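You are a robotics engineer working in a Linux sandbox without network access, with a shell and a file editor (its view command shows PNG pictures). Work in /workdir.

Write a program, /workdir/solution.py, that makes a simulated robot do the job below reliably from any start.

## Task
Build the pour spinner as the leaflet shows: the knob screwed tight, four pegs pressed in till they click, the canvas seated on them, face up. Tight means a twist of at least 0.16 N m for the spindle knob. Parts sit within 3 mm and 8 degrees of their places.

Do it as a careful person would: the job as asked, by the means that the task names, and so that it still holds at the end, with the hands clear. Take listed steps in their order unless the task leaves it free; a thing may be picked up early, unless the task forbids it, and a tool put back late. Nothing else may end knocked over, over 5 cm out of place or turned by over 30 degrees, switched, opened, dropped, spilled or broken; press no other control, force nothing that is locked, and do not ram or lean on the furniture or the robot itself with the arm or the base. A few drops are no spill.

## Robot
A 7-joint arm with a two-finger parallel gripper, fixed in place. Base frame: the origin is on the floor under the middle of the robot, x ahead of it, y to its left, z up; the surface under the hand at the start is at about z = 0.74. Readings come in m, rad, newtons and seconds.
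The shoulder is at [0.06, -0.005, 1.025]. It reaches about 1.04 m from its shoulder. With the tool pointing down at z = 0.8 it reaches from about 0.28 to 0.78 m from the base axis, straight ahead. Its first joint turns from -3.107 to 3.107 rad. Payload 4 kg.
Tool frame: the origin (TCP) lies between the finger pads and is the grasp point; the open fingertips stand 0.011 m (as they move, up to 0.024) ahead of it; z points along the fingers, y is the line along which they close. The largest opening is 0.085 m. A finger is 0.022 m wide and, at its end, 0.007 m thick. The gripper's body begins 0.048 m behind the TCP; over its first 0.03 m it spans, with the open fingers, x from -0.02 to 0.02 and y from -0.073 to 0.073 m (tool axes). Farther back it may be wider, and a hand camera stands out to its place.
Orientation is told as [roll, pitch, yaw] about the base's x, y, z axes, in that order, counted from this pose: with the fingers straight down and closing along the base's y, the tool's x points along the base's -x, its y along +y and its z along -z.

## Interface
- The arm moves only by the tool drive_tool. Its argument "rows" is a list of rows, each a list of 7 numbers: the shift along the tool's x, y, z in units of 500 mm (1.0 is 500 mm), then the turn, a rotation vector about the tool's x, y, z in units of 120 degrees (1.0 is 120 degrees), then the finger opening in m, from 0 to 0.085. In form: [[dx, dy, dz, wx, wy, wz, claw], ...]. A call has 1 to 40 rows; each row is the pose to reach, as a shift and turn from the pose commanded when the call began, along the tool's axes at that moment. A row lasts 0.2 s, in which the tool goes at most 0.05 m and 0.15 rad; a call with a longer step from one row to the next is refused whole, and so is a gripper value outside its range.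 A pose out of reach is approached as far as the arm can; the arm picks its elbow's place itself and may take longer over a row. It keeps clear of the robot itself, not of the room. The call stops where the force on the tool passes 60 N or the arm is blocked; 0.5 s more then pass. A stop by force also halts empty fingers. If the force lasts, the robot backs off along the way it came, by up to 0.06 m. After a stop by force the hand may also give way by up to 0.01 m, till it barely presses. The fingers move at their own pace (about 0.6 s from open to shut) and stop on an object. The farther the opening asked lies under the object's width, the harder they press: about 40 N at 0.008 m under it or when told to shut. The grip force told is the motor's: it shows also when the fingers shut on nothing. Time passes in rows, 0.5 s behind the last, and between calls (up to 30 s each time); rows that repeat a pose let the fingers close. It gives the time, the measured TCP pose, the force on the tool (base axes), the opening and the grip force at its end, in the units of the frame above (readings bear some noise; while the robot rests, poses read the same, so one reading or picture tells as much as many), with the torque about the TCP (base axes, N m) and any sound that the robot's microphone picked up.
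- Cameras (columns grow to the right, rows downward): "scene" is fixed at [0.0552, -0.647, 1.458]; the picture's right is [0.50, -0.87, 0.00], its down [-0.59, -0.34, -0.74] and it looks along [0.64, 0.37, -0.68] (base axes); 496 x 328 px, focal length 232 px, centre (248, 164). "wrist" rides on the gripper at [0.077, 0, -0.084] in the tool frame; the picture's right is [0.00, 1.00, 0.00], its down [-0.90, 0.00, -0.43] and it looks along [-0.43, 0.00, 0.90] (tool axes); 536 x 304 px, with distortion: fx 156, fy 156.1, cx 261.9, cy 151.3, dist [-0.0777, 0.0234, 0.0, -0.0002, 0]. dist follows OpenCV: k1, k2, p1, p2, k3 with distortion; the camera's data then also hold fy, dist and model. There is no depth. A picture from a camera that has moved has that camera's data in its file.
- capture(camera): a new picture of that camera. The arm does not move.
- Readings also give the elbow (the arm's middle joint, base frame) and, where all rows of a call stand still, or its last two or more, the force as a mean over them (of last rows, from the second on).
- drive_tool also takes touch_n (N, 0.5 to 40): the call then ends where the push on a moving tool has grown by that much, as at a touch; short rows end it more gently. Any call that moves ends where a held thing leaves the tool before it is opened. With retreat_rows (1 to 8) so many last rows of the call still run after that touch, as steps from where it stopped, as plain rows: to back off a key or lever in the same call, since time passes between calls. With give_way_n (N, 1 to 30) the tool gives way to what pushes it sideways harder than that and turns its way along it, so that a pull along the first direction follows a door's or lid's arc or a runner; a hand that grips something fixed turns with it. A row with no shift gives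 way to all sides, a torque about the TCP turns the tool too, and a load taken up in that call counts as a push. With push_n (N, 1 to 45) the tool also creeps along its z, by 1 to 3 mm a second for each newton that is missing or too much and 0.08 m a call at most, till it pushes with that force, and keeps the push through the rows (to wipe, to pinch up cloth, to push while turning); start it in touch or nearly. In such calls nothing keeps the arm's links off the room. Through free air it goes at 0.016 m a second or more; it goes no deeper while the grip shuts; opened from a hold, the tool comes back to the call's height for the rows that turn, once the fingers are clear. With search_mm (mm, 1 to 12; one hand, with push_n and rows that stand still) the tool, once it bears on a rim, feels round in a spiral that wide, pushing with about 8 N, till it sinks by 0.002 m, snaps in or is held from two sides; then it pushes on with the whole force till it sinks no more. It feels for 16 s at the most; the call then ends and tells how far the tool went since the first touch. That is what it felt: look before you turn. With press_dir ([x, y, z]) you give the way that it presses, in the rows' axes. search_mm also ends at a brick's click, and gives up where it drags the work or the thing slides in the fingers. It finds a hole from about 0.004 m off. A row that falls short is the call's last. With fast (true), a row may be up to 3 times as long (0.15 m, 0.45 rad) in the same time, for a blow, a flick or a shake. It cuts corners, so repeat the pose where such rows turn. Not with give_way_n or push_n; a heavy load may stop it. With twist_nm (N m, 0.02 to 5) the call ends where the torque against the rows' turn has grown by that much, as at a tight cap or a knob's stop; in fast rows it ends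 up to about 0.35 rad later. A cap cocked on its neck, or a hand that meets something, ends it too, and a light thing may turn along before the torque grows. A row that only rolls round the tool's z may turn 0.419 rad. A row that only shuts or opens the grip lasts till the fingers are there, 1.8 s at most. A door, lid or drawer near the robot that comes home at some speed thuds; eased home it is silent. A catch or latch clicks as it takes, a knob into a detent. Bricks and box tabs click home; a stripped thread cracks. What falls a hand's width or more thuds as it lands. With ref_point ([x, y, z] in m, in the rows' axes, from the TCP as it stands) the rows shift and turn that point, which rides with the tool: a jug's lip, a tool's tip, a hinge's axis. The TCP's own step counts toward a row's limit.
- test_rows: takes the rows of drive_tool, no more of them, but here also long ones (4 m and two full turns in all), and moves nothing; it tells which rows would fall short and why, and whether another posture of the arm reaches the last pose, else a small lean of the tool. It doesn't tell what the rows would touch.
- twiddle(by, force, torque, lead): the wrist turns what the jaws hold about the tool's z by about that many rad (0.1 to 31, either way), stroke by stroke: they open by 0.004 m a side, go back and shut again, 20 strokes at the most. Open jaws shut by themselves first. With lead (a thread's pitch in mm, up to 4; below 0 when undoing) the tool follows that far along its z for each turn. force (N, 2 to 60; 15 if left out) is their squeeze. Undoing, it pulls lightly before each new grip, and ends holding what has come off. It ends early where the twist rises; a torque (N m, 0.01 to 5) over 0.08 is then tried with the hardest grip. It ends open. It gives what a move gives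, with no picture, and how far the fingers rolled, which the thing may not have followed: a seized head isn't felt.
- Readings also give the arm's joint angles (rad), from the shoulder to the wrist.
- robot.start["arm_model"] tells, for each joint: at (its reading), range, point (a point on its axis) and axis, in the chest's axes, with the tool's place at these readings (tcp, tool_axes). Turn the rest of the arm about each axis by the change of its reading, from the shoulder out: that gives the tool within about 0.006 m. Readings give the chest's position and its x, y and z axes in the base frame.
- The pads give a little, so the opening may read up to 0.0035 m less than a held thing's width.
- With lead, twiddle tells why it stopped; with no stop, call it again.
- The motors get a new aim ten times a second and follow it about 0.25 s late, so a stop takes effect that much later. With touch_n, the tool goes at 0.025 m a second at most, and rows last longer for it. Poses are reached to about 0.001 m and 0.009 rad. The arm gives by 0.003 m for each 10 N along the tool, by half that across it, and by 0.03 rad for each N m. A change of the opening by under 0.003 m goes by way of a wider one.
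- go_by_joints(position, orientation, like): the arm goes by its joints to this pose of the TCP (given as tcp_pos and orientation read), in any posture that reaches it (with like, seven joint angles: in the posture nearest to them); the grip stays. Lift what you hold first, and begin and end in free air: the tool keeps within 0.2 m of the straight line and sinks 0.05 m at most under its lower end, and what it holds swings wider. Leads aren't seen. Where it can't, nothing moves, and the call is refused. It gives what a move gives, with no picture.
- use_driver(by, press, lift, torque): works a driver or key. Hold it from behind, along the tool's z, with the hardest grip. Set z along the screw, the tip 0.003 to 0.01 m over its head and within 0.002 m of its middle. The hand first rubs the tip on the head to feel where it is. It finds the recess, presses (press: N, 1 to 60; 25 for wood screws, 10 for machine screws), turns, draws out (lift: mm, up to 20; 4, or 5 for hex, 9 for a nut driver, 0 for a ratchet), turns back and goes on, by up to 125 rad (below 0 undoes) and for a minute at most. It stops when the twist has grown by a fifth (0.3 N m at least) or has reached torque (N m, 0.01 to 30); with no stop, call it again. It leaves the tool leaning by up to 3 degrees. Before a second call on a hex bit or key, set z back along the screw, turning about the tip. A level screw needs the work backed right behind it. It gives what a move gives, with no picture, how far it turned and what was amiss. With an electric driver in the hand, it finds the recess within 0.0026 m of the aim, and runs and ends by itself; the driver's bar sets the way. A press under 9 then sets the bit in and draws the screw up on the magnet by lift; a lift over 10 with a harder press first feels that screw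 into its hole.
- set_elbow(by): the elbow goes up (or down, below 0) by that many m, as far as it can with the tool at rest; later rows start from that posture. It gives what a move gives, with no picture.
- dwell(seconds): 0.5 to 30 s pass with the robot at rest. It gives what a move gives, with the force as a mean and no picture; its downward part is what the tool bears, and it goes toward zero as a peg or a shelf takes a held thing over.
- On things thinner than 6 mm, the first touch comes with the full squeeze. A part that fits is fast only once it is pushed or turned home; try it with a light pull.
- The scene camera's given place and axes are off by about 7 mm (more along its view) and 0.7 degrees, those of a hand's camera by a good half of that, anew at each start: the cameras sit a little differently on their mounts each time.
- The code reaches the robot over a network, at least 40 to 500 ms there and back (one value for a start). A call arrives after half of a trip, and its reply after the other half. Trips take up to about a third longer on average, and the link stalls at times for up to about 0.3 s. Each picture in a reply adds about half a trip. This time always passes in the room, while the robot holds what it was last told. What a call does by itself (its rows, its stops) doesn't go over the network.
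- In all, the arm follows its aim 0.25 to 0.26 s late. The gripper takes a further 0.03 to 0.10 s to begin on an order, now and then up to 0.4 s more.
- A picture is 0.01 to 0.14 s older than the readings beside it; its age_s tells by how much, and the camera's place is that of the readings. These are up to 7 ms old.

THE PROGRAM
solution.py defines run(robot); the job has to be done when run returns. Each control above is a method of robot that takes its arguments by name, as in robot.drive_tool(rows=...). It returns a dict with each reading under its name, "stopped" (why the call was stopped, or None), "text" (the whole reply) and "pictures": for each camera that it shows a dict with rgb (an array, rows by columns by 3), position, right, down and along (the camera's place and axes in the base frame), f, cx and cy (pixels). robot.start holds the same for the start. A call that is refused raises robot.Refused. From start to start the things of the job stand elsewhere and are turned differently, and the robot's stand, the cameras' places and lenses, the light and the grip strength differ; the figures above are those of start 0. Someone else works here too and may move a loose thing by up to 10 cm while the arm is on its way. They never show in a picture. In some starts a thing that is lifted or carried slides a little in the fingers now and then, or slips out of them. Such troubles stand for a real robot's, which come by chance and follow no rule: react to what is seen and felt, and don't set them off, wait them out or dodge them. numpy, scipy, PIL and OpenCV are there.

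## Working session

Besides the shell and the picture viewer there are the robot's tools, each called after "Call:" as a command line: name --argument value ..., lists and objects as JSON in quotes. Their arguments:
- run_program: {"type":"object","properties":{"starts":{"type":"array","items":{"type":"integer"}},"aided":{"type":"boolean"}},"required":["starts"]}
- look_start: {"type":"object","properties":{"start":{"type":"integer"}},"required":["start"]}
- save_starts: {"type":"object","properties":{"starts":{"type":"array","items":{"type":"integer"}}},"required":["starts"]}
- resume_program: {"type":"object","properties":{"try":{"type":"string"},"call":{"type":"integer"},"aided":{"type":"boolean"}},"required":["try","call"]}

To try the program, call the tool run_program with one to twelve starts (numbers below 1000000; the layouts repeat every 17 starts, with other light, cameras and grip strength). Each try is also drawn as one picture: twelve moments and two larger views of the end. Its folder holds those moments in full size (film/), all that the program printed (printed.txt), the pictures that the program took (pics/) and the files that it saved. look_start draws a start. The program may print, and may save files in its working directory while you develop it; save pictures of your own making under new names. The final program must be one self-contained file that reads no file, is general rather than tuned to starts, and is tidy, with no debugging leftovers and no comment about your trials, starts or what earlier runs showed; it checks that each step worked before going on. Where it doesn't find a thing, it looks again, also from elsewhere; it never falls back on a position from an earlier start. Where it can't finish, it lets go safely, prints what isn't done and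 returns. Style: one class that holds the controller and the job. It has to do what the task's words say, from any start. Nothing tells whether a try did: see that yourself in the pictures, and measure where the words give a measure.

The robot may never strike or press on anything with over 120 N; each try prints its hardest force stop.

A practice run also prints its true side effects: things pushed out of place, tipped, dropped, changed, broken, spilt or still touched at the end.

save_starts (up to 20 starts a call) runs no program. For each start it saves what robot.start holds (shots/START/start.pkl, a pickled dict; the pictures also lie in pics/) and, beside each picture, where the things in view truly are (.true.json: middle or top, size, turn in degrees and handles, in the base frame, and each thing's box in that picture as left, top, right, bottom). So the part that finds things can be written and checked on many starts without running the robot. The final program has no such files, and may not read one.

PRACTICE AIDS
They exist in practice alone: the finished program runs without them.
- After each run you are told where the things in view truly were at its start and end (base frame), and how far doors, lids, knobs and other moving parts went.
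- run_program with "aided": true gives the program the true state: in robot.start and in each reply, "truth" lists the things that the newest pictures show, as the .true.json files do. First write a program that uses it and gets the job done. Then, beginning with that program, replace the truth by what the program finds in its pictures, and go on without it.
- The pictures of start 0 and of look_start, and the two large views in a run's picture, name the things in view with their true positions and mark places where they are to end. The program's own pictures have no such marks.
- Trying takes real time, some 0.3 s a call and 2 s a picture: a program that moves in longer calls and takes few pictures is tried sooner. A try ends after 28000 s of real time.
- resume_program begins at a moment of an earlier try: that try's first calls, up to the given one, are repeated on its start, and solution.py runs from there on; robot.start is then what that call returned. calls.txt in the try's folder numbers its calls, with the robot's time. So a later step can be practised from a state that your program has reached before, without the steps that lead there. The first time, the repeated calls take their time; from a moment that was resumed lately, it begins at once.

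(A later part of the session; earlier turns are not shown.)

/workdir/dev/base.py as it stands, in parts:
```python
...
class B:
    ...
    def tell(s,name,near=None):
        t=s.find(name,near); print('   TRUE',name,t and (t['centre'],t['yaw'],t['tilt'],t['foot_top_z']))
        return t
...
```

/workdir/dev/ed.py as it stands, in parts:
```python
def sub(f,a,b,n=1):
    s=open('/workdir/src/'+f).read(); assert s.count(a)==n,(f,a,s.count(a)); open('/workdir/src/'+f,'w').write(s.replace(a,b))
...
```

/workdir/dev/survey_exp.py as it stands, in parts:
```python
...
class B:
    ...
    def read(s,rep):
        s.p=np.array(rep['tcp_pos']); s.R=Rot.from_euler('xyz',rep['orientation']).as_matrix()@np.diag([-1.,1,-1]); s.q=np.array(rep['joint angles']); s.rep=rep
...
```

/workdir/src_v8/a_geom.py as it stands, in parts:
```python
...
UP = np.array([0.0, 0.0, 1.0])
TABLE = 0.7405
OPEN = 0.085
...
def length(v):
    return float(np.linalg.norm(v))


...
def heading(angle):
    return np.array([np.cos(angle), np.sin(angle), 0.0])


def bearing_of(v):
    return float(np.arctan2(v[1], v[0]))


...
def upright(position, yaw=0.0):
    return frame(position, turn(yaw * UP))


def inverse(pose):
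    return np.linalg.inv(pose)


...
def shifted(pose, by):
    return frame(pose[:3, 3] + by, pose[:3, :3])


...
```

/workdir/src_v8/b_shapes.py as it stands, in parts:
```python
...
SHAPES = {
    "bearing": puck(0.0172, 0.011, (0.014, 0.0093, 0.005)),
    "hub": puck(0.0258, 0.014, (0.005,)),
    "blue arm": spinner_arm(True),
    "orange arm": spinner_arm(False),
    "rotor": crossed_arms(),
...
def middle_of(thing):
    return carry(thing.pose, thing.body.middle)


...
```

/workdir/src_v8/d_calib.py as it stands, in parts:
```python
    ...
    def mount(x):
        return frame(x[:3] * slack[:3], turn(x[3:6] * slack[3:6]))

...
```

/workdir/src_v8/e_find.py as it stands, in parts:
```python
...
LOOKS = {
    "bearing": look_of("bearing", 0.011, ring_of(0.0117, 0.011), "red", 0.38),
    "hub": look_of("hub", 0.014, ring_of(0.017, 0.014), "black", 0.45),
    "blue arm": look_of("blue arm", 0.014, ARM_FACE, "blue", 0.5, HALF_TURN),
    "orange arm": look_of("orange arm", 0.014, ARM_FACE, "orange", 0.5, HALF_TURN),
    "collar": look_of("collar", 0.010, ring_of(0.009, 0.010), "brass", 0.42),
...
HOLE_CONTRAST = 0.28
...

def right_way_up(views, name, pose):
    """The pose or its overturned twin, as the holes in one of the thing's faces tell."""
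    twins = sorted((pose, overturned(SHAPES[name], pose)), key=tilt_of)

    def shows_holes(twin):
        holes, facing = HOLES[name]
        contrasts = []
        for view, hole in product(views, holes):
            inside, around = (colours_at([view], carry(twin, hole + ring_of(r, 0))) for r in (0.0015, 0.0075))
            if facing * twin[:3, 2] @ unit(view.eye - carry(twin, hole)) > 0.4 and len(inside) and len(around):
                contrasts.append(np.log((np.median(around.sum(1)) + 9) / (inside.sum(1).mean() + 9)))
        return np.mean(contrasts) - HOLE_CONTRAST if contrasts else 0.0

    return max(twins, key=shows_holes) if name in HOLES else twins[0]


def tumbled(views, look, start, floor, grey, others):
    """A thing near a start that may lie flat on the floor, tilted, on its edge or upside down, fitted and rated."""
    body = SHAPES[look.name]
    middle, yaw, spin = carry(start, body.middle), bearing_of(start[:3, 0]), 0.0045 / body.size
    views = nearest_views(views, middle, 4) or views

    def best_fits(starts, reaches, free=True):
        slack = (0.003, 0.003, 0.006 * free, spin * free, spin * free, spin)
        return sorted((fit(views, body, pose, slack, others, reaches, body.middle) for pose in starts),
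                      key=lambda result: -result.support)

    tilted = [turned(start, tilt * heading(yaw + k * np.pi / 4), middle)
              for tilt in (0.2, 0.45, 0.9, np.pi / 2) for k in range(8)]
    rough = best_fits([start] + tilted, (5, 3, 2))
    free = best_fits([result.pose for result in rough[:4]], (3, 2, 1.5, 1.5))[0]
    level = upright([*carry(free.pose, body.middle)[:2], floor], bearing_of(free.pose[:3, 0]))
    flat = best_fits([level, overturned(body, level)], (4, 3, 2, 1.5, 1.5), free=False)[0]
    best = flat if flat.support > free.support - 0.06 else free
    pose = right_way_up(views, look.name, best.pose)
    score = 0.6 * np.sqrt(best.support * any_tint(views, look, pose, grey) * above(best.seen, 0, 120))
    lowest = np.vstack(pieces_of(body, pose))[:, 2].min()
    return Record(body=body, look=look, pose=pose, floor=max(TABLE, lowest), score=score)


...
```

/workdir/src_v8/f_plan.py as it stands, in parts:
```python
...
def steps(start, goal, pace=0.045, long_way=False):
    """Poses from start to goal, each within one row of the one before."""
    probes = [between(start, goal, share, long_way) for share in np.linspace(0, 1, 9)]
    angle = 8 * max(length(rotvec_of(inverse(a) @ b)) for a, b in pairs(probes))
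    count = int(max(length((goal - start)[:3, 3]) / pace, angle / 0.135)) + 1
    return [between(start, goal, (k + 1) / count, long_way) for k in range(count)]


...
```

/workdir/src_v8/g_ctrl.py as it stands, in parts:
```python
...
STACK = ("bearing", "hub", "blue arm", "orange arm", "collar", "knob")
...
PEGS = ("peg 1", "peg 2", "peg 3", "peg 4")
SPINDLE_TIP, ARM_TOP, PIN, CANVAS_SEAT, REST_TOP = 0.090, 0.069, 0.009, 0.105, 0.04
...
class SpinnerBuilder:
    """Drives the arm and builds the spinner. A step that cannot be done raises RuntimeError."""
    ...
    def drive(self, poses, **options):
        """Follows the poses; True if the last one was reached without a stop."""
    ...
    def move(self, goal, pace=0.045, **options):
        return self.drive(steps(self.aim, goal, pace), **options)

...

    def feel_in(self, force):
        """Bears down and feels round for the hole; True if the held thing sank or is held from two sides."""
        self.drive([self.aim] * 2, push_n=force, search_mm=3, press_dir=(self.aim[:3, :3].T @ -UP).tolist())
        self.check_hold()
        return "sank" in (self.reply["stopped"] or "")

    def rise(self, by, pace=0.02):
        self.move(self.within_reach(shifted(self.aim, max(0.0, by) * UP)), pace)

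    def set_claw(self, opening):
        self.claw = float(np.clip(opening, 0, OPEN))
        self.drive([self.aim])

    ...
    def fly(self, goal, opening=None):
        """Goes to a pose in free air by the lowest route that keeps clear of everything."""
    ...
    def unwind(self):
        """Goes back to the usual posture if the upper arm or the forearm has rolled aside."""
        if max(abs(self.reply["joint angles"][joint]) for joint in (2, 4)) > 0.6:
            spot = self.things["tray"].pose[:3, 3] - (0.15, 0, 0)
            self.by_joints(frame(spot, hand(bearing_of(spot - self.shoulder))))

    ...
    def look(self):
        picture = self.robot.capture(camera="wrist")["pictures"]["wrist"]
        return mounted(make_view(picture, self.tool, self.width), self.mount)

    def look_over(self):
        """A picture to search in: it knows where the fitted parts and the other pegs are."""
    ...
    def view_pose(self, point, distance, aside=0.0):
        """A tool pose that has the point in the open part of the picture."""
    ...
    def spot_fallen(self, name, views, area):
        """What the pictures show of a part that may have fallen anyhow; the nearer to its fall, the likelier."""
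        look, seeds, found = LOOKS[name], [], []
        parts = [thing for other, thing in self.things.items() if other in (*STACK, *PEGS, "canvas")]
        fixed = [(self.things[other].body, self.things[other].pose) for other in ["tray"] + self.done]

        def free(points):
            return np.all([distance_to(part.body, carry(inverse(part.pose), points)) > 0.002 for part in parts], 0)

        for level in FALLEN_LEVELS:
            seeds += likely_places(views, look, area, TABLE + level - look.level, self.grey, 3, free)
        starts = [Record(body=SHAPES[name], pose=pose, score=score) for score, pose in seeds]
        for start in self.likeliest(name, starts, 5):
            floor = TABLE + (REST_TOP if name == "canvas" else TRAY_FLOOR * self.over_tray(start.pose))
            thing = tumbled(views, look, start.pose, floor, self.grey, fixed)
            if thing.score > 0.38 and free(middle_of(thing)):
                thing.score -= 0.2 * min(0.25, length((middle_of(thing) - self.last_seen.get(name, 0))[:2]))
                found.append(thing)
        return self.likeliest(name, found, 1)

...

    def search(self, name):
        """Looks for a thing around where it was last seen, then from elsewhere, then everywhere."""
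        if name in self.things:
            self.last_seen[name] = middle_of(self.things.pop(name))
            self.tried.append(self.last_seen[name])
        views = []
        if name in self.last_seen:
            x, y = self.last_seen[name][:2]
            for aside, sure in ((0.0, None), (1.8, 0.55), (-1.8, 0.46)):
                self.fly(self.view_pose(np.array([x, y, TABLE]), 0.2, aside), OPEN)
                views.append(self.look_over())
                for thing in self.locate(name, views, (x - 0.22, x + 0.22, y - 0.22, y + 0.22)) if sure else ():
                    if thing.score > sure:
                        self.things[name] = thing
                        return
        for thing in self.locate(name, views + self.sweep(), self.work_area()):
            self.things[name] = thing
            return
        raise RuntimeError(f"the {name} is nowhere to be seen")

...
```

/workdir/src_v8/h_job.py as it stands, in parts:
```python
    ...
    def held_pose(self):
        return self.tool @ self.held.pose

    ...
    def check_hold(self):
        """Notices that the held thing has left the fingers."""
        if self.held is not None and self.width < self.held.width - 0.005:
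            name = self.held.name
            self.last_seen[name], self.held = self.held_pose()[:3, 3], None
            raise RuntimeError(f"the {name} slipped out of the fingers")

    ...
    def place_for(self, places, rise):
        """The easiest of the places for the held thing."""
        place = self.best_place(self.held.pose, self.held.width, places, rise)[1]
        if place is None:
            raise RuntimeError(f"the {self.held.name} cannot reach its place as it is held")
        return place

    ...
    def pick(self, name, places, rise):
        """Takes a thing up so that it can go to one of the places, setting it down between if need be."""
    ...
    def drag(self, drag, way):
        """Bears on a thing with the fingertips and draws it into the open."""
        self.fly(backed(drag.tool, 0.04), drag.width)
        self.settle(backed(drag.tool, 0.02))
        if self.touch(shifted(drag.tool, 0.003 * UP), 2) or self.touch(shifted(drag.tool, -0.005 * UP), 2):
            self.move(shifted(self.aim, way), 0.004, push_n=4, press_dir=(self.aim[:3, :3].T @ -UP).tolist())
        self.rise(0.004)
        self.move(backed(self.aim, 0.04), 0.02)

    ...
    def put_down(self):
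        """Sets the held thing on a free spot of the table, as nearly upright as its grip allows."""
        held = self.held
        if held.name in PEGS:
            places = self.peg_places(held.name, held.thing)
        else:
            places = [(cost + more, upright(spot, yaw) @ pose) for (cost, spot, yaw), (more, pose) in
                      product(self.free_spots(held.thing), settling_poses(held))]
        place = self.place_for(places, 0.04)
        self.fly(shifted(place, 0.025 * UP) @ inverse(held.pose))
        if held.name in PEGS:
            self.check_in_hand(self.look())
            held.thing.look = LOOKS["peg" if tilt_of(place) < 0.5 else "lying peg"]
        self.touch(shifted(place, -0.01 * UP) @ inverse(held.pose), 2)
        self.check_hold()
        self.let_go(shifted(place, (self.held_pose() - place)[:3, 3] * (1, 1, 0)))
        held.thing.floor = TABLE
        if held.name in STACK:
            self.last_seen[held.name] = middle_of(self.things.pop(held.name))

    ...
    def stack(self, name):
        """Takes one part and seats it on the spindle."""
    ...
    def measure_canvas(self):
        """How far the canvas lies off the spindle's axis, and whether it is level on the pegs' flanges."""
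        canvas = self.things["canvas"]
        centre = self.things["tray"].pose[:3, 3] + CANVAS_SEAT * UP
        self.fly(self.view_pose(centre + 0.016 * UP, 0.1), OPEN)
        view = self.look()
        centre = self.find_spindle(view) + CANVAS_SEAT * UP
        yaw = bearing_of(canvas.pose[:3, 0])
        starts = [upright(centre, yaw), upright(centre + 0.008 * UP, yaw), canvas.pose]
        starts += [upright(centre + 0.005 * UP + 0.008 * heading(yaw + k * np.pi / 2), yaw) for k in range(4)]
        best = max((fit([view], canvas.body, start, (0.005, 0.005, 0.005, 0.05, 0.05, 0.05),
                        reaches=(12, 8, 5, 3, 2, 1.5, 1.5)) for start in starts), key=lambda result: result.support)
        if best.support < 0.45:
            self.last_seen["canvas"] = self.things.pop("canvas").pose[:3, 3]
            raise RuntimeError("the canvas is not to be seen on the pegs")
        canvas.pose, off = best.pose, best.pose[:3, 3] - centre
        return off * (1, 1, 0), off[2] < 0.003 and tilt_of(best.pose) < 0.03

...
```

```bash
cd /workdir; cat > /tmp/e1.py <<'EOF'
exec(open('/workdir/dev/ed.py').read())
# last_seen becomes a pose at the thing's middle
sub('g_ctrl.py','''            self.last_seen[name] = middle_of(self.things.pop(name))
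            self.tried.append(self.last_seen[name])
''','''            self.tried.append(middle_of(self.things[name]))
            self.lose(name)
''')
sub('g_ctrl.py','x, y = self.last_seen[name][:2]','x, y = self.last_seen[name][:2, 3]')
sub('g_ctrl.py','''    def search(self, name):''','''    def lose(self, name):
        """Marks a thing as one that has to be looked for again."""
        self.last_seen[name] = self.things.pop(name).pose

    def search(self, name):''')
sub('h_job.py','self.last_seen[name], self.held = self.held_pose()[:3, 3], None','self.last_seen[name], self.held = self.held_pose(), None')
sub('h_job.py','self.last_seen[held.name] = middle_of(self.things.pop(held.name))','self.lose(held.name)')
sub('h_job.py','self.last_seen["canvas"] = self.things.pop("canvas").pose[:3, 3]','self.lose("canvas")')
sub('h_job.py','''            self.move(shifted(self.aim, way), 0.004, push_n=4, press_dir=(self.aim[:3, :3].T @ -UP).tolist())
''','''            self.bear_down([self.aim] * 5 + steps(self.aim, shifted(self.aim, way), 0.004), 6)
''')
sub('g_ctrl.py','''    def feel_in(self, force):''','''    def bear_down(self, poses, force, **options):
        self.drive(poses, push_n=force, press_dir=(self.aim[:3, :3].T @ -UP).tolist(), **options)

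    def feel_in(self, force):''')
sub('g_ctrl.py','''self.drive([self.aim] * 2, push_n=force, search_mm=3, press_dir=(self.aim[:3, :3].T @ -UP).tolist())''','''self.bear_down([self.aim] * 2, force, search_mm=3)''')
sub('g_ctrl.py','''            thing = tumbled(views, look, start.pose, floor, self.grey, fixed)
            if thing.score > 0.38 and free(middle_of(thing)):
                thing.score -= 0.2 * min(0.25, length((middle_of(thing) - self.last_seen.get(name, 0))[:2]))
''','''            thing = tumbled(views, look, start.pose, floor, self.grey, fixed, last)
            if thing.score > 0.38 and free(middle_of(thing)):
                thing.score -= 0.2 * min(0.25, length((thing.pose - last)[:2, 3]))
''')
sub('g_ctrl.py','''        look, seeds, found = LOOKS[name], [], []
''','''        look, last, seeds, found = LOOKS[name], self.last_seen.get(name, np.eye(4)), [], []
''')
sub('e_find.py','''def right_way_up(views, name, pose):
    """The pose or its overturned twin, as the holes in one of the thing's faces tell."""''','''def right_way_up(views, name, pose, last):
    """The pose or its overturned twin, as the holes in one face tell; a part set on edge still faces as it did."""''')
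sub('e_find.py','''        return np.mean(contrasts) - HOLE_CONTRAST if contrasts else 0.0
''','''        return (np.mean(contrasts) - HOLE_CONTRAST if contrasts else 0.0) + 0.5 * twin[:2, 2] @ last[:2, 2]
''')
sub('e_find.py','def tumbled(views, look, start, floor, grey, others):','def tumbled(views, look, start, floor, grey, others, last):')
sub('e_find.py','right_way_up(views, look.name, best.pose)','right_way_up(views, look.name, best.pose, last)')
EOF
python /tmp/e1.py; grep -n "last_seen" src/*.py
cat > dev/pegdrops.py <<'EOF'

def assemble(s):
    rng = np.random.default_rng(int(abs(s.mount[0, 3]) * 1e8) % 99991)
    tray = s.things['tray'].pose[:3, 3]
    if MODE == 'built':
        for name in STACK[:4]:
            s.unwind(); s.stack(name); s.done.append(name)
    else:
        s.things['blue arm'] = Record(body=SHAPES['blue arm'], pose=upright(tray + 0.055 * UP, np.pi / 2))
    for k, name in enumerate(PEGS):
        try:
            s.unwind(); s.pick(name, s.holes, PIN + 0.015)
            a0 = bearing_of(s.held_pose()[:3, 3] - tray) + (k - 1.5) * 0.8 + rng.uniform(-0.2, 0.2)
            r = rng.uniform(0.105, 0.15)
            spot = tray + r * heading(a0) + rng.uniform(0.04, 0.08) * UP
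            place = s.place_for([(0, upright(spot, yaw)) for yaw in np.arange(18) * np.pi / 9], 0.01)
            s.fly(place @ inverse(s.held.pose)); at = s.held_pose()[:3, 3]
            s.set_claw(s.held.width + 0.004); s.drive([s.aim] * 3); s.held = None
            LOG('DROP', name, at - tray, 'v', s.robot.pics + 1)
            s.rise(0.06); s.unwind()
            for aside in (0.0, 1.8, -1.8):
                s.fly(s.view_pose(np.array([*at[:2], TABLE]), 0.2, aside), OPEN); s.look_over()
            LOG('LANDED', name, [(t['centre'], t['yaw'], t['tilt']) for t in s.robot.truth if _N.get(t['name']) == 'peg'])
        except RuntimeError as e:
            LOG('SKIP', name, e)
            if s.held: s.put_down()
SpinnerBuilder.assemble = assemble
EOF
(echo "MODE='bare'"; cat dev/pegdrops.py) > /tmp/tail.py; dev/mk /tmp/tail.py
```

```text
src/g_ctrl.py:36:        self.last_seen = {}
src/g_ctrl.py:300:        look, last, seeds, found = LOOKS[name], self.last_seen.get(name, np.eye(4)), [], []
src/g_ctrl.py:347:        self.last_seen[name] = self.things.pop(name).pose
src/g_ctrl.py:355:        if name in self.last_seen:
src/g_ctrl.py:356:            x, y = self.last_seen[name][:2, 3]
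src/h_job.py:51:            self.last_seen[name], self.held = self.held_pose(), None
2021 solution.py
```

Call:
run_program --starts '[2,3,5,6,7,8,9,12,15,102]' --aided true

```text
start 2: the program ran to its end; ended at 173 s after 111 calls; force stops 0; side effects: none; picture: runs/035_start2/film.png
truly, at the start (base frame, m): ball bearing middle [0.65, -0.036, 0.745], turned -69.0 degrees; hub disc middle [0.49, -0.119, 0.747], turned 169.0 degrees; brass collar middle [0.774, -0.036, 0.745], turned -5.0 degrees; blue spinner arm middle [0.626, -0.121, 0.747], turned 24.0 degrees; orange spinner arm middle [0.709, 0.178, 0.747], turned -119.0 degrees; square canvas middle [0.596, -0.685, 0.788], turned -103.0 degrees; canvas peg middle [0.715, -0.558, 0.767], turned -69.0 degrees; canvas peg middle [0.438, -0.473, 0.767], turned 22.0 degrees; canvas peg middle [0.431, -0.289, 0.767], turned -28.0 degrees; canvas peg middle [0.479, -0.553, 0.767], turned -116.0 degrees; spindle knob middle [0.5, -0.032, 0.749], turned 26.0 degrees; spout ring middle [0.622, 0.513, 0.753], turned -65.0 degrees
truly, at the end (base frame, m): ball bearing middle [0.65, -0.036, 0.745], turned -69.0 degrees; hub disc middle [0.49, -0.119, 0.747], turned 169.0 degrees; brass collar middle [0.774, -0.036, 0.745], turned -5.0 degrees; blue spinner arm middle [0.626, -0.121, 0.747], turned 24.0 degrees; orange spinner arm middle [0.709, 0.178, 0.747], turned -119.0 degrees; square canvas middle [0.596, -0.685, 0.788], turned -103.0 degrees; canvas peg middle [0.606, -0.366, 0.76], turned -65.0 degrees; canvas peg middle [0.432, -0.434, 0.767], turned 22.0 degrees; canvas peg middle [0.63, -0.301, 0.76], turned -76.0 degrees; canvas peg middle [0.581, -0.328, 0.76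], turned -176.0 degrees; spindle knob middle [0.5, -0.032, 0.749], turned 26.0 degrees; peg rack middle [0.656, -0.51, 0.748], turned -90.0 degrees; spinner base middle [0.671, -0.32, 0.785], turned -90.0 degrees; canvas rest middle [0.596, -0.685, 0.76], turned -103.0 degrees
Not fitted: bearing, hub, blue arm, orange arm, collar, knob, peg 1, peg 2, peg 3, peg 4, canvas

start 3: the program ran to its end; ended at 159 s after 107 calls; force stops 0; side effects: none; picture: runs/035_start3/film.png
truly, at the start (base frame, m): ball bearing middle [0.738, 0.09, 0.745], turned -31.0 degrees; hub disc middle [0.659, 0.054, 0.747], turned -111.0 degrees; brass collar middle [0.497, -0.188, 0.745], turned 148.0 degrees; blue spinner arm middle [0.511, -0.061, 0.747], turned -47.0 degrees; orange spinner arm middle [0.68, -0.151, 0.747], turned -150.0 degrees; square canvas middle [0.694, -0.736, 0.788], turned -88.0 degrees; canvas peg middle [0.443, -0.493, 0.767], turned -70.0 degrees; canvas peg middle [0.433, -0.444, 0.767], turned 71.0 degrees; canvas peg middle [0.42, -0.569, 0.767], turned 69.0 degrees; canvas peg middle [0.721, -0.62, 0.767], turned 159.0 degrees; spindle knob middle [0.662, -0.054, 0.749], turned -112.0 degrees; spinner base middle [0.621, -0.37, 0.785], turned -90.0 degrees; peg rack middle [0.606, -0.56, 0.748], turned -90.0 degrees
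truly, at the end (base frame, m): ball bearing middle [0.738, 0.09, 0.745], turned -31.0 degrees; hub disc middle [0.659, 0.054, 0.747], turned -111.0 degrees; brass collar middle [0.497, -0.188, 0.745], turned 148.0 degrees; blue spinner arm middle [0.511, -0.061, 0.747], turned -47.0 degrees; orange spinner arm middle [0.68, -0.151, 0.747], turned -150.0 degrees; square canvas middle [0.694, -0.736, 0.788], turned -88.0 degrees; canvas peg middle [0.509, -0.374, 0.777], turned -61.0 degrees; canvas peg middle [0.52, -0.489, 0.75], turned 101.0 degrees; canvas peg middle [0.486, -0.282, 0.75], turned 68.0 degrees; canvas peg middle [0.382, -0.47, 0.767], turned 159.0 degrees; spindle knob middle [0.662, -0.054, 0.749], turned -112.0 degrees; peg rack middle [0.606, -0.56, 0.748], turned -90.0 degrees; spinner base middle [0.621, -0.37, 0.785], turned -90.0 degrees; canvas rest middle [0.694, -0.736, 0.76], turned -88.0 degrees
Not fitted: bearing, hub, blue arm, orange arm, collar, knob, peg 1, peg 2, peg 3, peg 4, canvas

start 5: the program ran to its end; ended at 177 s after 116 calls; force stops 0; side effects: none; picture: runs/035_start5/film.png
truly, at the start (base frame, m): ball bearing middle [0.593, 0.428, 0.745], turned 144.0 degrees; hub disc middle [0.685, 0.263, 0.747], turned -155.0 degrees; brass collar middle [0.367, 0.07, 0.745], turned 21.0 degrees; blue spinner arm middle [0.62, 0.119, 0.747], turned -7.0 degrees; orange spinner arm middle [0.5, 0.288, 0.747], turned 14.0 degrees; square canvas middle [0.743, -0.432, 0.788], turned -76.0 degrees; canvas peg middle [0.649, -0.251, 0.75], turned 151.0 degrees; canvas peg middle [0.55, -0.372, 0.767], turned -34.0 degrees; canvas peg middle [0.761, -0.242, 0.767], turned -59.0 degrees; canvas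 peg middle [0.425, -0.102, 0.767], turned -39.0 degrees; spindle knob middle [0.425, 0.128, 0.749], turned -161.0 degrees; peg rack middle [0.6, -0.3, 0.748], turned -86.0 degrees; spinner base middle [0.621, -0.07, 0.785], turned -90.0 degrees; canvas rest middle [0.743, -0.432, 0.76], turned -76.0 degrees; pour spinner leaflet middle [0.895, -0.06, 0.873], turned -91.0 degrees
truly, at the end (base frame, m): ball bearing middle [0.593, 0.428, 0.745], turned 144.0 degrees; hub disc middle [0.685, 0.263, 0.747], turned -155.0 degrees; brass collar middle [0.367, 0.07, 0.745], turned 21.0 degrees; blue spinner arm middle [0.62, 0.119, 0.747], turned -7.0 degrees; orange spinner arm middle [0.5, 0.288, 0.747], turned 14.0 degrees; square canvas middle [0.743, -0.432, 0.788], turned -76.0 degrees; canvas peg middle [0.637, -0.178, 0.777], turned -125.0 degrees; canvas peg middle [0.668, -0.201, 0.75], turned -78.0 degrees; canvas peg middle [0.716, -0.208, 0.75], turned -79.0 degrees; canvas peg middle [0.572, 0.069, 0.767], turned -4.0 degrees; spindle knob middle [0.425, 0.128, 0.749], turned -161.0 degrees; spinner base middle [0.621, -0.07, 0.785], turned -90.0 degrees; peg rack middle [0.6, -0.3, 0.748], turned -86.0 degrees; pour spinner leaflet middle [0.895, -0.06, 0.873], turned -91.0 degrees; canvas rest middle [0.743, -0.432, 0.76], turned -76.0 degrees
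Not fitted: bearing, hub, blue arm, orange arm, collar, knob, peg 1, peg 2, peg 3, peg 4, canvas

start 6: the program ran to its end; ended at 447 s after 284 calls; force stops 0; side effects: none; picture: runs/035_start6/film.png
truly, at the start (base frame, m): hub disc middle [0.769, 0.061, 0.747], turned -68.0 degrees; brass collar middle [0.76, -0.15, 0.745], turned 5.0 degrees; blue spinner arm middle [0.653, -0.069, 0.747], turned 70.0 degrees; orange spinner arm middle [0.41, -0.253, 0.747], turned 142.0 degrees; square canvas middle [0.61, -0.654, 0.788], turned -89.0 degrees; canvas peg middle [0.571, -0.493, 0.767], turned -89.0 degrees; canvas peg middle [0.49, -0.402, 0.767], turned -164.0 degrees; canvas peg middle [0.465, -0.504, 0.767], turned 69.0 degrees; canvas peg middle [0.674, -0.482, 0.75], turned 26.0 degrees; spindle knob middle [0.566, -0.003, 0.749], turned 25.0 degrees; spinner base middle [0.671, -0.32, 0.785], turned -90.0 degrees
truly, at the end (base frame, m): hub disc middle [0.769, 0.061, 0.747], turned -68.0 degrees; blue spinner arm middle [0.653, -0.069, 0.747], turned 70.0 degrees; orange spinner arm middle [0.41, -0.253, 0.747], turned 142.0 degrees; square canvas middle [0.61, -0.654, 0.788], turned -89.0 degrees; canvas peg middle [0.385, -0.436, 0.75], turned -52.0 degrees; canvas peg middle [0.461, -0.123, 0.75], turned -96.0 degrees; spindle knob middle [0.566, -0.003, 0.749], turned 25.0 degrees; spinner base middle [0.671, -0.32, 0.785], turned -90.0 degrees
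Not fitted: bearing, hub, blue arm, orange arm, collar, knob, peg 1, peg 2, peg 3, peg 4, canvas

start 7: the program ran to its end; ended at 147 s after 97 calls; force stops 0; side effects: none; picture: runs/035_start7/film.png
truly, at the start (base frame, m): ball bearing middle [0.891, 0.057, 0.745], turned -1.0 degrees; hub disc middle [0.443, 0.219, 0.747], turned -23.0 degrees; brass collar middle [0.539, 0.002, 0.745], turned 11.0 degrees; blue spinner arm middle [0.344, 0.123, 0.747], turned -107.0 degrees; orange spinner arm middle [0.552, 0.092, 0.747], turned -27.0 degrees; square canvas middle [0.639, -0.495, 0.788], turned -74.0 degrees; canvas peg middle [0.42, -0.295, 0.767], turned 78.0 degrees; canvas peg middle [0.438, -0.196, 0.767], turned -10.0 degrees; canvas peg middle [0.428, -0.241, 0.767], turned 1.0 degrees; canvas peg middle [0.377, -0.249, 0.767], turned 109.0 degrees; spindle knob middle [0.63, 0.293, 0.749], turned 32.0 degrees; spinner base middle [0.621, -0.17, 0.785], turned -90.0 degrees; peg rack middle [0.606, -0.36, 0.748], turned -90.0 degrees; pour spinner leaflet middle [0.87, -0.276, 0.873], turned -91.0 degrees
truly, at the end (base frame, m): hub disc middle [0.443, 0.219, 0.747], turned -23.0 degrees; brass collar middle [0.539, 0.003, 0.745], turned 12.0 degrees; blue spinner arm middle [0.344, 0.123, 0.747], turned -107.0 degrees; orange spinner arm middle [0.552, 0.092, 0.747], turned -27.0 degrees; square canvas middle [0.639, -0.495, 0.788], turned -74.0 degrees; canvas peg middle [0.636, -0.283, 0.777], turned 102.0 degrees; canvas peg middle [0.481, -0.139, 0.767], turned 22.0 degrees; canvas peg middle [0.503, -0.251, 0.767], turned 142.0 degrees; spindle knob middle [0.63, 0.293, 0.749], turned 32.0 degrees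; spinner base middle [0.621, -0.17, 0.785], turned -90.0 degrees; peg rack middle [0.606, -0.36, 0.748], turned -90.0 degrees; pour spinner leaflet middle [0.87, -0.276, 0.873], turned -91.0 degrees; canvas rest middle [0.639, -0.495, 0.76], turned -74.0 degrees
Not fitted: bearing, hub, blue arm, orange arm, collar, knob, peg 1, peg 2, peg 3, peg 4, canvas

start 8: the program ran to its end; ended at 180 s after 119 calls; force stops 0; side effects: none; picture: runs/035_start8/film.png
truly, at the start (base frame, m): ball bearing middle [0.427, -0.212, 0.745], turned 37.0 degrees; hub disc middle [0.712, 0.097, 0.747], turned 175.0 degrees; brass collar middle [0.629, 0.062, 0.745], turned -35.0 degrees; blue spinner arm middle [0.498, 0.085, 0.747], turned -23.0 degrees; orange spinner arm middle [0.463, -0.056, 0.747], turned -38.0 degrees; square canvas middle [0.636, -0.703, 0.788], turned -86.0 degrees; canvas peg middle [0.449, -0.486, 0.767], turned -115.0 degrees; canvas peg middle [0.545, -0.582, 0.767], turned 103.0 degrees; canvas peg middle [0.369, -0.288, 0.767], turned -104.0 degrees; canvas peg middle [0.746, -0.499, 0.767], turned -133.0 degrees; spindle knob middle [0.712, -0.003, 0.749], turned -10.0 degrees; blue squeeze bottle middle [0.906, 0.04, 0.819], turned -90.0 degrees
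truly, at the end (base frame, m): ball bearing middle [0.427, -0.212, 0.745], turned 37.0 degrees; hub disc middle [0.712, 0.097, 0.747], turned 175.0 degrees; brass collar middle [0.629, 0.062, 0.745], turned -35.0 degrees; blue spinner arm middle [0.498, 0.085, 0.747], turned -23.0 degrees; orange spinner arm middle [0.463, -0.056, 0.747], turned -38.0 degrees; square canvas middle [0.636, -0.703, 0.788], turned -86.0 degrees; canvas peg middle [0.489, -0.361, 0.767], turned -135.0 degrees; canvas peg middle [0.72, -0.42, 0.767], turned 116.0 degrees; canvas peg middle [0.585, -0.214, 0.777], turned -83.0 degrees; canvas peg middle [0.528, -0.388, 0.777], turned -91.0 degrees; spindle knob middle [0.712, -0.003, 0.749], turned -10.0 degrees; spinner base middle [0.621, -0.32, 0.785], turned -90.0 degrees; pour spinner leaflet middle [0.881, -0.257, 0.873], turned -90.0 degrees; peg rack middle [0.606, -0.51, 0.748], turned -90.0 degrees; canvas rest middle [0.636, -0.703, 0.76], turned -86.0 degrees
Not fitted: bearing, hub, blue arm, orange arm, collar, knob, peg 1, peg 2, peg 3, peg 4, canvas

start 9: the program ran to its end; ended at 178 s after 111 calls; force stops 0; side effects: none; picture: runs/035_start9/film.png
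truly, at the start (base frame, m): ball bearing middle [0.394, -0.194, 0.745], turned -40.0 degrees; hub disc middle [0.571, 0.075, 0.747], turned -136.0 degrees; brass collar middle [0.704, -0.04, 0.745], turned 85.0 degrees; blue spinner arm middle [0.587, -0.095, 0.747], turned -3.0 degrees; orange spinner arm middle [0.385, 0.007, 0.747], turned 81.0 degrees; square canvas middle [0.598, -0.578, 0.788], turned -79.0 degrees; canvas peg middle [0.408, -0.544, 0.767], turned -18.0 degrees; canvas peg middle [0.448, -0.193, 0.767], turned 86.0 degrees; canvas peg middle [0.353, -0.39, 0.767], turned 64.0 degrees; canvas peg middle [0.729, -0.528, 0.767], turned -147.0 degrees; spindle knob middle [0.593, -0.003, 0.749], turned 165.0 degrees
truly, at the end (base frame, m): ball bearing middle [0.394, -0.194, 0.745], turned -40.0 degrees; hub disc middle [0.571, 0.075, 0.747], turned -136.0 degrees; brass collar middle [0.704, -0.04, 0.745], turned 85.0 degrees; blue spinner arm middle [0.587, -0.095, 0.747], turned -3.0 degrees; orange spinner arm middle [0.385, 0.007, 0.747], turned 81.0 degrees; square canvas middle [0.598, -0.578, 0.788], turned -79.0 degrees; canvas peg middle [0.58, -0.409, 0.767], turned 9.0 degrees; canvas peg middle [0.615, -0.154, 0.777], turned 97.0 degrees; canvas peg middle [0.536, -0.28, 0.76], turned 100.0 degrees; canvas peg middle [0.648, -0.406, 0.767], turned 164.0 degrees; spindle knob middle [0.593, -0.003, 0.749], turned 165.0 degrees; spinner base middle [0.621, -0.27, 0.785], turned -90.0 degrees; peg rack middle [0.606, -0.46, 0.748], turned -90.0 degrees; pour spinner leaflet middle [0.892, -0.332, 0.873], turned -91.0 degrees; canvas rest middle [0.598, -0.578, 0.76], turned -79.0 degrees
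Not fitted: bearing, hub, blue arm, orange arm, collar, knob, peg 1, peg 2, peg 3, peg 4, canvas

start 12: the program ran to its end; ended at 156 s after 104 calls; force stops 0; side effects: none; picture: runs/035_start12/film.png
truly, at the start (base frame, m): ball bearing middle [0.756, -0.001, 0.745], turned 88.0 degrees; hub disc middle [0.715, -0.086, 0.747], turned -143.0 degrees; brass collar middle [0.6, -0.135, 0.745], turned 56.0 degrees; blue spinner arm middle [0.428, -0.157, 0.747], turned 71.0 degrees; orange spinner arm middle [0.602, 0.016, 0.747], turned -116.0 degrees; square canvas middle [0.781, -0.654, 0.788], turned -100.0 degrees; canvas peg middle [0.485, -0.355, 0.767], turned 164.0 degrees; canvas peg middle [0.463, -0.289, 0.767], turned -70.0 degrees; canvas peg middle [0.434, -0.484, 0.767], turned 26.0 degrees; canvas peg middle [0.722, -0.538, 0.774], turned -92.0 degrees; spindle knob middle [0.672, 0.188, 0.749], turned -172.0 degrees
truly, at the end (base frame, m): ball bearing middle [0.756, -0.001, 0.745], turned 88.0 degrees; hub disc middle [0.715, -0.086, 0.747], turned -143.0 degrees; brass collar middle [0.6, -0.135, 0.745], turned 56.0 degrees; blue spinner arm middle [0.428, -0.157, 0.747], turned 71.0 degrees; orange spinner arm middle [0.602, 0.016, 0.747], turned -116.0 degrees; square canvas middle [0.781, -0.654, 0.788], turned -100.0 degrees; canvas peg middle [0.569, -0.296, 0.777], turned -177.0 degrees; canvas peg middle [0.588, -0.375, 0.76], turned -117.0 degrees; canvas peg middle [0.582, -0.261, 0.777], turned 59.0 degrees; canvas peg middle [0.432, -0.42, 0.767], turned -62.0 degrees; spindle knob middle [0.672, 0.188, 0.749], turned -172.0 degrees; peg rack middle [0.647, -0.535, 0.748], turned -92.0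 degrees; spinner base middle [0.671, -0.32, 0.785], turned -90.0 degrees
Not fitted: bearing, hub, blue arm, orange arm, collar, knob, peg 1, peg 2, peg 3, peg 4, canvas

start 15: the program ran to its end; ended at 169 s after 114 calls; force stops 0; side effects: none; picture: runs/035_start15/film.png
truly, at the start (base frame, m): ball bearing middle [0.622, -0.1, 0.745], turned -10.0 degrees; hub disc middle [0.435, -0.188, 0.747], turned 127.0 degrees; brass collar middle [0.622, 0.007, 0.745], turned 12.0 degrees; blue spinner arm middle [0.735, 0.153, 0.747], turned -35.0 degrees; orange spinner arm middle [0.495, 0.138, 0.747], turned 3.0 degrees; square canvas middle [0.589, -0.654, 0.788], turned -72.0 degrees; canvas peg middle [0.374, -0.378, 0.767], turned -96.0 degrees; canvas peg middle [0.74, -0.537, 0.767], turned -92.0 degrees; canvas peg middle [0.456, -0.361, 0.767], turned 177.0 degrees; canvas peg middle [0.676, -0.527, 0.767], turned 85.0 degrees; spindle knob middle [0.393, -0.053, 0.749], turned -83.0 degrees
truly, at the end (base frame, m): ball bearing middle [0.622, -0.1, 0.745], turned -10.0 degrees; hub disc middle [0.435, -0.188, 0.747], turned 127.0 degrees; brass collar middle [0.622, 0.007, 0.745], turned 12.0 degrees; blue spinner arm middle [0.735, 0.153, 0.747], turned -35.0 degrees; orange spinner arm middle [0.495, 0.138, 0.747], turned 3.0 degrees; square canvas middle [0.589, -0.654, 0.788], turned -72.0 degrees; canvas peg middle [0.494, -0.166, 0.767], turned -55.0 degrees; canvas peg middle [0.593, -0.357, 0.76], turned 178.0 degrees; canvas peg middle [0.508, -0.283, 0.777], turned -156.0 degrees; canvas peg middle [0.686, -0.366, 0.777], turned 113.0 degrees; spindle knob middle [0.393, -0.053, 0.749], turned -83.0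 degrees; spinner base middle [0.621, -0.27, 0.785], turned -90.0 degrees; peg rack middle [0.606, -0.46, 0.748], turned -90.0 degrees; pour spinner leaflet middle [0.892, -0.261, 0.873], turned -90.0 degrees; canvas rest middle [0.589, -0.654, 0.76], turned -72.0 degrees
Not fitted: bearing, hub, blue arm, orange arm, collar, knob, peg 1, peg 2, peg 3, peg 4, canvas

start 102: the program ran to its end; ended at 211 s after 120 calls; force stops 0; side effects: none; picture: runs/035_start102/film.png
truly, at the start (base frame, m): ball bearing middle [0.501, 0.108, 0.745], turned -154.0 degrees; hub disc middle [0.684, -0.111, 0.747], turned -69.0 degrees; brass collar middle [0.331, -0.234, 0.745], turned 91.0 degrees; blue spinner arm middle [0.771, 0.033, 0.747], turned -102.0 degrees; orange spinner arm middle [0.519, -0.042, 0.747], turned 103.0 degrees; square canvas middle [0.719, -0.624, 0.788], turned -89.0 degrees; canvas peg middle [0.486, -0.575, 0.767], turned -162.0 degrees; canvas peg middle [0.371, -0.54, 0.75], turned 111.0 degrees; canvas peg middle [0.388, -0.355, 0.767], turned 135.0 degrees; canvas peg middle [0.451, -0.349, 0.767], turned -141.0 degrees; spindle knob middle [0.654, 0.019, 0.749], turned 99.0 degrees
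truly, at the end (base frame, m): ball bearing middle [0.501, 0.108, 0.745], turned -154.0 degrees; hub disc middle [0.684, -0.111, 0.747], turned -69.0 degrees; brass collar middle [0.331, -0.234, 0.745], turned 91.0 degrees; blue spinner arm middle [0.771, 0.033, 0.747], turned -102.0 degrees; orange spinner arm middle [0.519, -0.042, 0.747], turned 103.0 degrees; square canvas middle [0.719, -0.624, 0.788], turned -89.0 degrees; canvas peg middle [0.619, -0.41, 0.76], turned 148.0 degrees; canvas peg middle [0.536, -0.382, 0.777], turned -43.0 degrees; canvas peg middle [0.516, -0.311, 0.777], turned 155.0 degrees; canvas peg middle [0.577, -0.216, 0.777], turned -130.0 degrees; spindle knob middle [0.654, 0.019, 0.749], turned 99.0 degrees; spinner base middle [0.621, -0.32, 0.785], turned -90.0 degrees; peg rack middle [0.475, -0.498, 0.748], turned -91.0 degrees; pour spinner leaflet middle [0.874, -0.291, 0.873], turned -91.0 degrees; canvas rest middle [0.719, -0.624, 0.76], turned -89.0 degrees
Not fitted: bearing, hub, blue arm, orange arm, collar, knob, peg 1, peg 2, peg 3, peg 4, canvas
```

```bash
cd /workdir; grep -v "^    #" runs/035_start6/log.txt | grep -v "look v\|spindle" | cut -c1-190 | head -150; grep -h SKIP runs/035*/log.txt
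```

```text
  spot canvas [(array([ 0.609, -0.655,  0.781]), np.float64(0.84), 0.0)] 
  spot rack [(array([ 0.707, -0.547,  0.74 ]), np.float64(0.79), 0.0)] 
  spot bearing [(array([ 0.767, -0.074,  0.74 ]), np.float64(0.79), 0.0)] 
  spot hub [(array([0.768, 0.061, 0.74 ]), np.float64(0.8), 0.0)] 
  spot blue arm [(array([ 0.652, -0.07 ,  0.74 ]), np.float64(0.74), 0.0)] 
  spot orange arm [(array([ 0.409, -0.254,  0.74 ]), np.float64(0.84), 0.0)] 
  spot collar [(array([ 0.76 , -0.151,  0.74 ]), np.float64(0.83), 0.0)] 
  spot knob [(array([ 0.565, -0.002,  0.74 ]), np.float64(0.77), 0.0)] 
  spot peg 1 [(array([ 0.463, -0.504,  0.74 ]), np.float64(0.72), 0.0), (array([ 0.488, -0.403,  0.74 ]), np.float64(0.7), 0.0), (array([ 0.57 , -0.494,  0.74 ]), np.float64(0.7), 0.0), (arr
SURVEY mount [ 2.9 -0.8 -0.1]
  tray [ 0.67  -0.321  0.74 ] 0.00
  leaflet [ 1.051 -0.413  0.799] 0.00
  bottle 0 [0.962 0.037 0.74 ] 0.00
  bottle 1 [0.973 0.118 0.74 ] 0.00
  bottle 2 [1.025 0.138 0.74 ] 0.00
  canvas [ 0.609 -0.655  0.781] 0.84
  rack [ 0.707 -0.547  0.74 ] 0.79
  bearing [ 0.767 -0.074  0.74 ] 0.79
  hub [0.768 0.061 0.74 ] 0.80
  blue arm [ 0.652 -0.07   0.74 ] 0.74
  orange arm [ 0.409 -0.254  0.74 ] 0.84
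  collar [ 0.76  -0.151  0.74 ] 0.83
  knob [ 0.565 -0.002  0.74 ] 0.77
  peg 1 [ 0.463 -0.504  0.74 ] 0.72
  peg 2 [ 0.488 -0.403  0.74 ] 0.70
  peg 3 [ 0.57  -0.494  0.74 ] 0.70
  peg 4 [ 0.674 -0.509  0.748] 0.47
  rest [ 0.609 -0.655  0.74 ] 0.00 [15s]
== by_joints  #22
  grip peg 1 direct True cost 0.00 lean 0 open 0.025 posture [0.65 1.16 0.11] 
  confirm True sup 0.68/128 peg 1 true [0.465, -0.504, 0.767] err [-1.7  0.7  0.5] tilt 0.0/0 
  touch False 
  grasp True w 0.01 
DROP peg 1 [-0.1124  0.0361  0.0436] v 13
LANDED peg 1 [([0.49, -0.402, 0.767], -164.0, 0), ([0.558, -0.285, 0.777], 78.0, 0), ([0.674, -0.482, 0.75], 26.0, 83)]
  grip peg 2 direct True cost 0.00 lean 0 open 0.025 posture [ 0.6   0.99 -0.03] 
  confirm True sup 0.68/129 peg 2 true [0.49, -0.402, 0.767] err [-1.8 -0.2  0.5] tilt 0.0/0 
  touch False 
  grasp True w 0.0101 
DROP peg 2 [-0.1364 -0.0106  0.0536] v 17
LANDED peg 2 [([0.571, -0.493, 0.767], -89.0, 0), ([0.515, -0.335, 0.75], -109.0, 83), ([0.558, -0.285, 0.777], 78.0, 0), ([0.674, -0.482, 0.75], 26.0, 83)]
  grip peg 3 direct True cost 0.21 lean 8 open 0.025 posture [ 0.67  1.09 -0.02] 
  confirm True sup 0.74/123 peg 3 true [0.571, -0.493, 0.767] err [-1.5 -0.9  0.5] tilt 0.0/0 
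  touch False 
  grasp True w 0.0095 
SKIP peg 3 the peg 3 cannot reach its place as it is held
== put_down  #73
  prior         [-10.7   0.1  72.1] peg 3 true [0.402, -0.419, 0.792] err [-2.5 -1.2  0.2] tilt 0.1/5
  in hand sup 0.44/69 [-11.    0.2  71.9] peg 3 true [0.402, -0.419, 0.792] err [-2.7 -1.2  0.4] tilt 0.5/5 
  touch True z 0.0003 
  let go tilt 0 
  grip peg 4 direct True cost 0.47 lean 30 open 0.026 posture [ 0.69  0.96 -1.3 ] 
  confirm True sup 0.79/160 peg 4 true [0.674, -0.482, 0.75] err [-1.2  0.3  0. ] tilt 83.7/83 
  touch False 
  grasp True w 0.0151 
== put_down  #88
  prior         [11.5  0.  30.6] peg 4 true [0.491, -0.124, 0.774] err [0.3 0.5 0.8] tilt 83.9/84
  in hand sup 0.53/86 [11.2 -0.1 30.1] peg 4 true [0.491, -0.124, 0.774] err [-0.1  0.1  1. ] tilt 84.2/84 
  touch True z 0.0074 
  let go tilt 84 
  grip peg 4 direct True cost 0.05 lean 30 open 0.032 posture [ 0.43  0.7  -0.72] [5s]
  confirm True sup 0.82/170 peg 4 true [0.49, -0.119, 0.75] err [-0.7  0.4  0. ] tilt 83.7/83 
  touch False 
  grasp True w 0.0155 
== put_down  #105
  prior         [-11.    0.   31.2] peg 4 true [0.461, -0.122, 0.775] err [-0.5  0.1 -0.2] tilt 83.7/84
  in hand sup 0.65/144 [-11.4   0.1  30.5] peg 4 true [0.461, -0.122, 0.775] err [-0.6  0.   0.6] tilt 83.8/84 
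  touch True z 0.0076 
  let go tilt 84 
  grip peg 4 direct True cost 0.01 lean 30 open 0.032 posture [ 0.57  1.29 -0.12] [3s]
  confirm True sup 0.83/169 peg 4 true [0.459, -0.121, 0.75] err [-1.3 -0.   0. ] tilt 83.7/83 
  touch False 
  grasp True w 0.0156 
== put_down  #118
  prior         [-13.2   0.   31.6] peg 4 true [0.462, -0.12, 0.776] err [-1.3  0.5 -0.1] tilt 83.7/84
  in hand sup 0.64/143 [-13.4   0.4  31.2] peg 4 true [0.462, -0.12, 0.776] err [-1.5  0.2  0.3] tilt 83.7/84 
  touch True z 0.0075 
  let go tilt 84 
  grip peg 4 direct True cost 0.01 lean 30 open 0.032 posture [ 0.57  1.29 -0.12] [4s]
  confirm True sup 0.79/171 peg 4 true [0.461, -0.12, 0.75] err [-1.8 -0.   0. ] tilt 83.7/83 
  touch False 
  grasp True w 0.0155 
== put_down  #133
  prior         [-12.    0.   30.8] peg 4 true [0.462, -0.121, 0.773] err [-1.2  0.8  0.6] tilt 83.8/84
  in hand sup 0.61/143 [-12.2   0.2  30.5] peg 4 true [0.462, -0.121, 0.773] err [-1.3  0.6  0.9] tilt 83.9/84 
  touch True z 0.0073 
  let go tilt 84 
  grip peg 4 direct True cost 0.01 lean 30 open 0.032 posture [ 0.57  1.29 -0.12] [4s]
  confirm True sup 0.81/168 peg 4 true [0.46, -0.122, 0.75] err [-1.6  0.6  0. ] tilt 83.7/83 
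  touch False 
  grasp True w 0.0154 
== put_down  #149
  prior         [-11.3   0.   31.2] peg 4 true [0.461, -0.121, 0.775] err [-1.2  0.6  0. ] tilt 83.7/83
  in hand sup 0.64/148 [-11.6   0.2  30.8] peg 4 true [0.461, -0.121, 0.775] err [-1.3  0.4  0.4] tilt 83.8/83 
  touch True z 0.0072 
  let go tilt 84 
  grip peg 4 direct True cost 0.01 lean 30 open 0.032 posture [ 0.57  1.29 -0.12] [4s]
  confirm True sup 0.81/171 peg 4 true [0.462, -0.121, 0.75] err [-1.2  0.5  0. ] tilt 83.7/83 
  touch False 
  grasp True w 0.0155 
== put_down  #163
  prior         [-11.3   0.   32. ] peg 4 true [0.459, -0.12, 0.774] err [-0.4  0.2  1.3] tilt 83.7/84
  in hand sup 0.68/150 [-11.3   0.3  31.9] peg 4 true [0.459, -0.12, 0.774] err [-0.5 -0.1  1.4] tilt 83.8/84 
  touch True z 0.0070 
  let go tilt 84 
  grip peg 4 direct True cost 0.01 lean 30 open 0.032 posture [ 0.57  1.29 -0.12] [4s]
  confirm True sup 0.80/171 peg 4 true [0.461, -0.122, 0.75] err [-1.6  0.2  0. ] tilt 83.7/83 
  touch False 
  grasp True w 0.0155 
== put_down  #178
  prior         [-11.5   0.   30.4] peg 4 true [0.463, -0.12, 0.776] err [-1.4  0.7  0.3] tilt 83.5/83
  in hand sup 0.60/145 [-11.7   0.3  30.2] peg 4 true [0.463, -0.12, 0.776] err [-1.6  0.4  0.5] tilt 83.7/83 
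  touch True z 0.0071 
  let go tilt 84 
  grip peg 4 direct True cost 0.01 lean 30 open 0.032 posture [ 0.57  1.29 -0.12] [4s]
  confirm True sup 0.79/170 peg 4 true [0.461, -0.12, 0.75] err [-1.4 -0.3  0. ] tilt 83.7/83 
  touch False 
  grasp True w 0.0158 
== put_down  #192
  prior         [-10.1   0.   31.1] peg 4 true [0.46, -0.121, 0.774] err [-1.1  1.7 -0.6] tilt 83.7/84
  in hand sup 0.61/148 [-10.6   0.4  30.4] peg 4 true [0.46, -0.121, 0.774] err [-1.3  1.3  0.2] tilt 84.0/84 
  touch True z 0.0074 
  let go tilt 84 
  grip peg 4 direct True cost 0.01 lean 30 open 0.032 posture [ 0.57  1.29 -0.12] [4s]
  confirm True sup 0.80/171 peg 4 true [0.462, -0.121, 0.75] err [-1.1 -0.   0. ] tilt 83.7/83 
  touch False 
  grasp True w 0.0157 
== put_down  #206
  prior         [-11.1   0.   31.5] peg 4 true [0.461, -0.119, 0.775] err [-0.5  0.6  1.3] tilt 83.7/88
  in hand sup 0.60/160 [-11.3   0.4  31.6] peg 4 true [0.461, -0.119, 0.775] err [-0.8  0.3  0.6] tilt 85.1/88 
  touch True z 0.0092 
  let go tilt 84 
  grip peg 4 direct True cost 0.01 lean 30 open 0.032 posture [ 0.57  1.3  -0.12] [4s]
  confirm True sup 0.80/170 peg 4 true [0.461, -0.122, 0.75] err [-2.5 -0.2  0. ] tilt 83.7/83 
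  touch False 
  grasp True w 0.0154 
== put_down  #219
  prior         [-10.9   0.   31.1] peg 4 true [0.463, -0.121, 0.775] err [-2.3  1.  -0.6] tilt 83.7/84
  in hand sup 0.63/148 [-11.2   0.3  30.7] peg 4 true [0.463, -0.121, 0.775] err [-2.5  0.7 -0.3] tilt 84.0/84 
  touch True z 0.0070 
  let go tilt 84 
  grip peg 4 direct True cost 0.01 lean 30 open 0.032 posture [ 0.57  1.29 -0.12] [4s]
  confirm True sup 0.80/172 peg 4 true [0.462, -0.121, 0.75] err [-1.9 -0.4  0. ] tilt 83.7/83 
  touch False 
  grasp True w 0.0154 
== put_down  #232
  prior         [-11.4   0.   30.7] peg 4 true [0.462, -0.122, 0.776] err [-1.8  0.3 -0.2] tilt 83.8/84
  in hand sup 0.62/142 [-11.7   0.3  30.3] peg 4 true [0.462, -0.122, 0.776] err [-2.  0.  0.] tilt 84.3/84 
  touch True z 0.0069 
  let go tilt 84 
SKIP peg 4 the peg 4 cannot reach its place as it is held
SKIP peg 4 the peg 4 cannot reach its place as it is held
SKIP peg 4 the peg 4 cannot reach its place as it is held
SKIP peg 3 the peg 3 cannot reach its place as it is held
SKIP peg 4 the peg 4 could not be taken up
```

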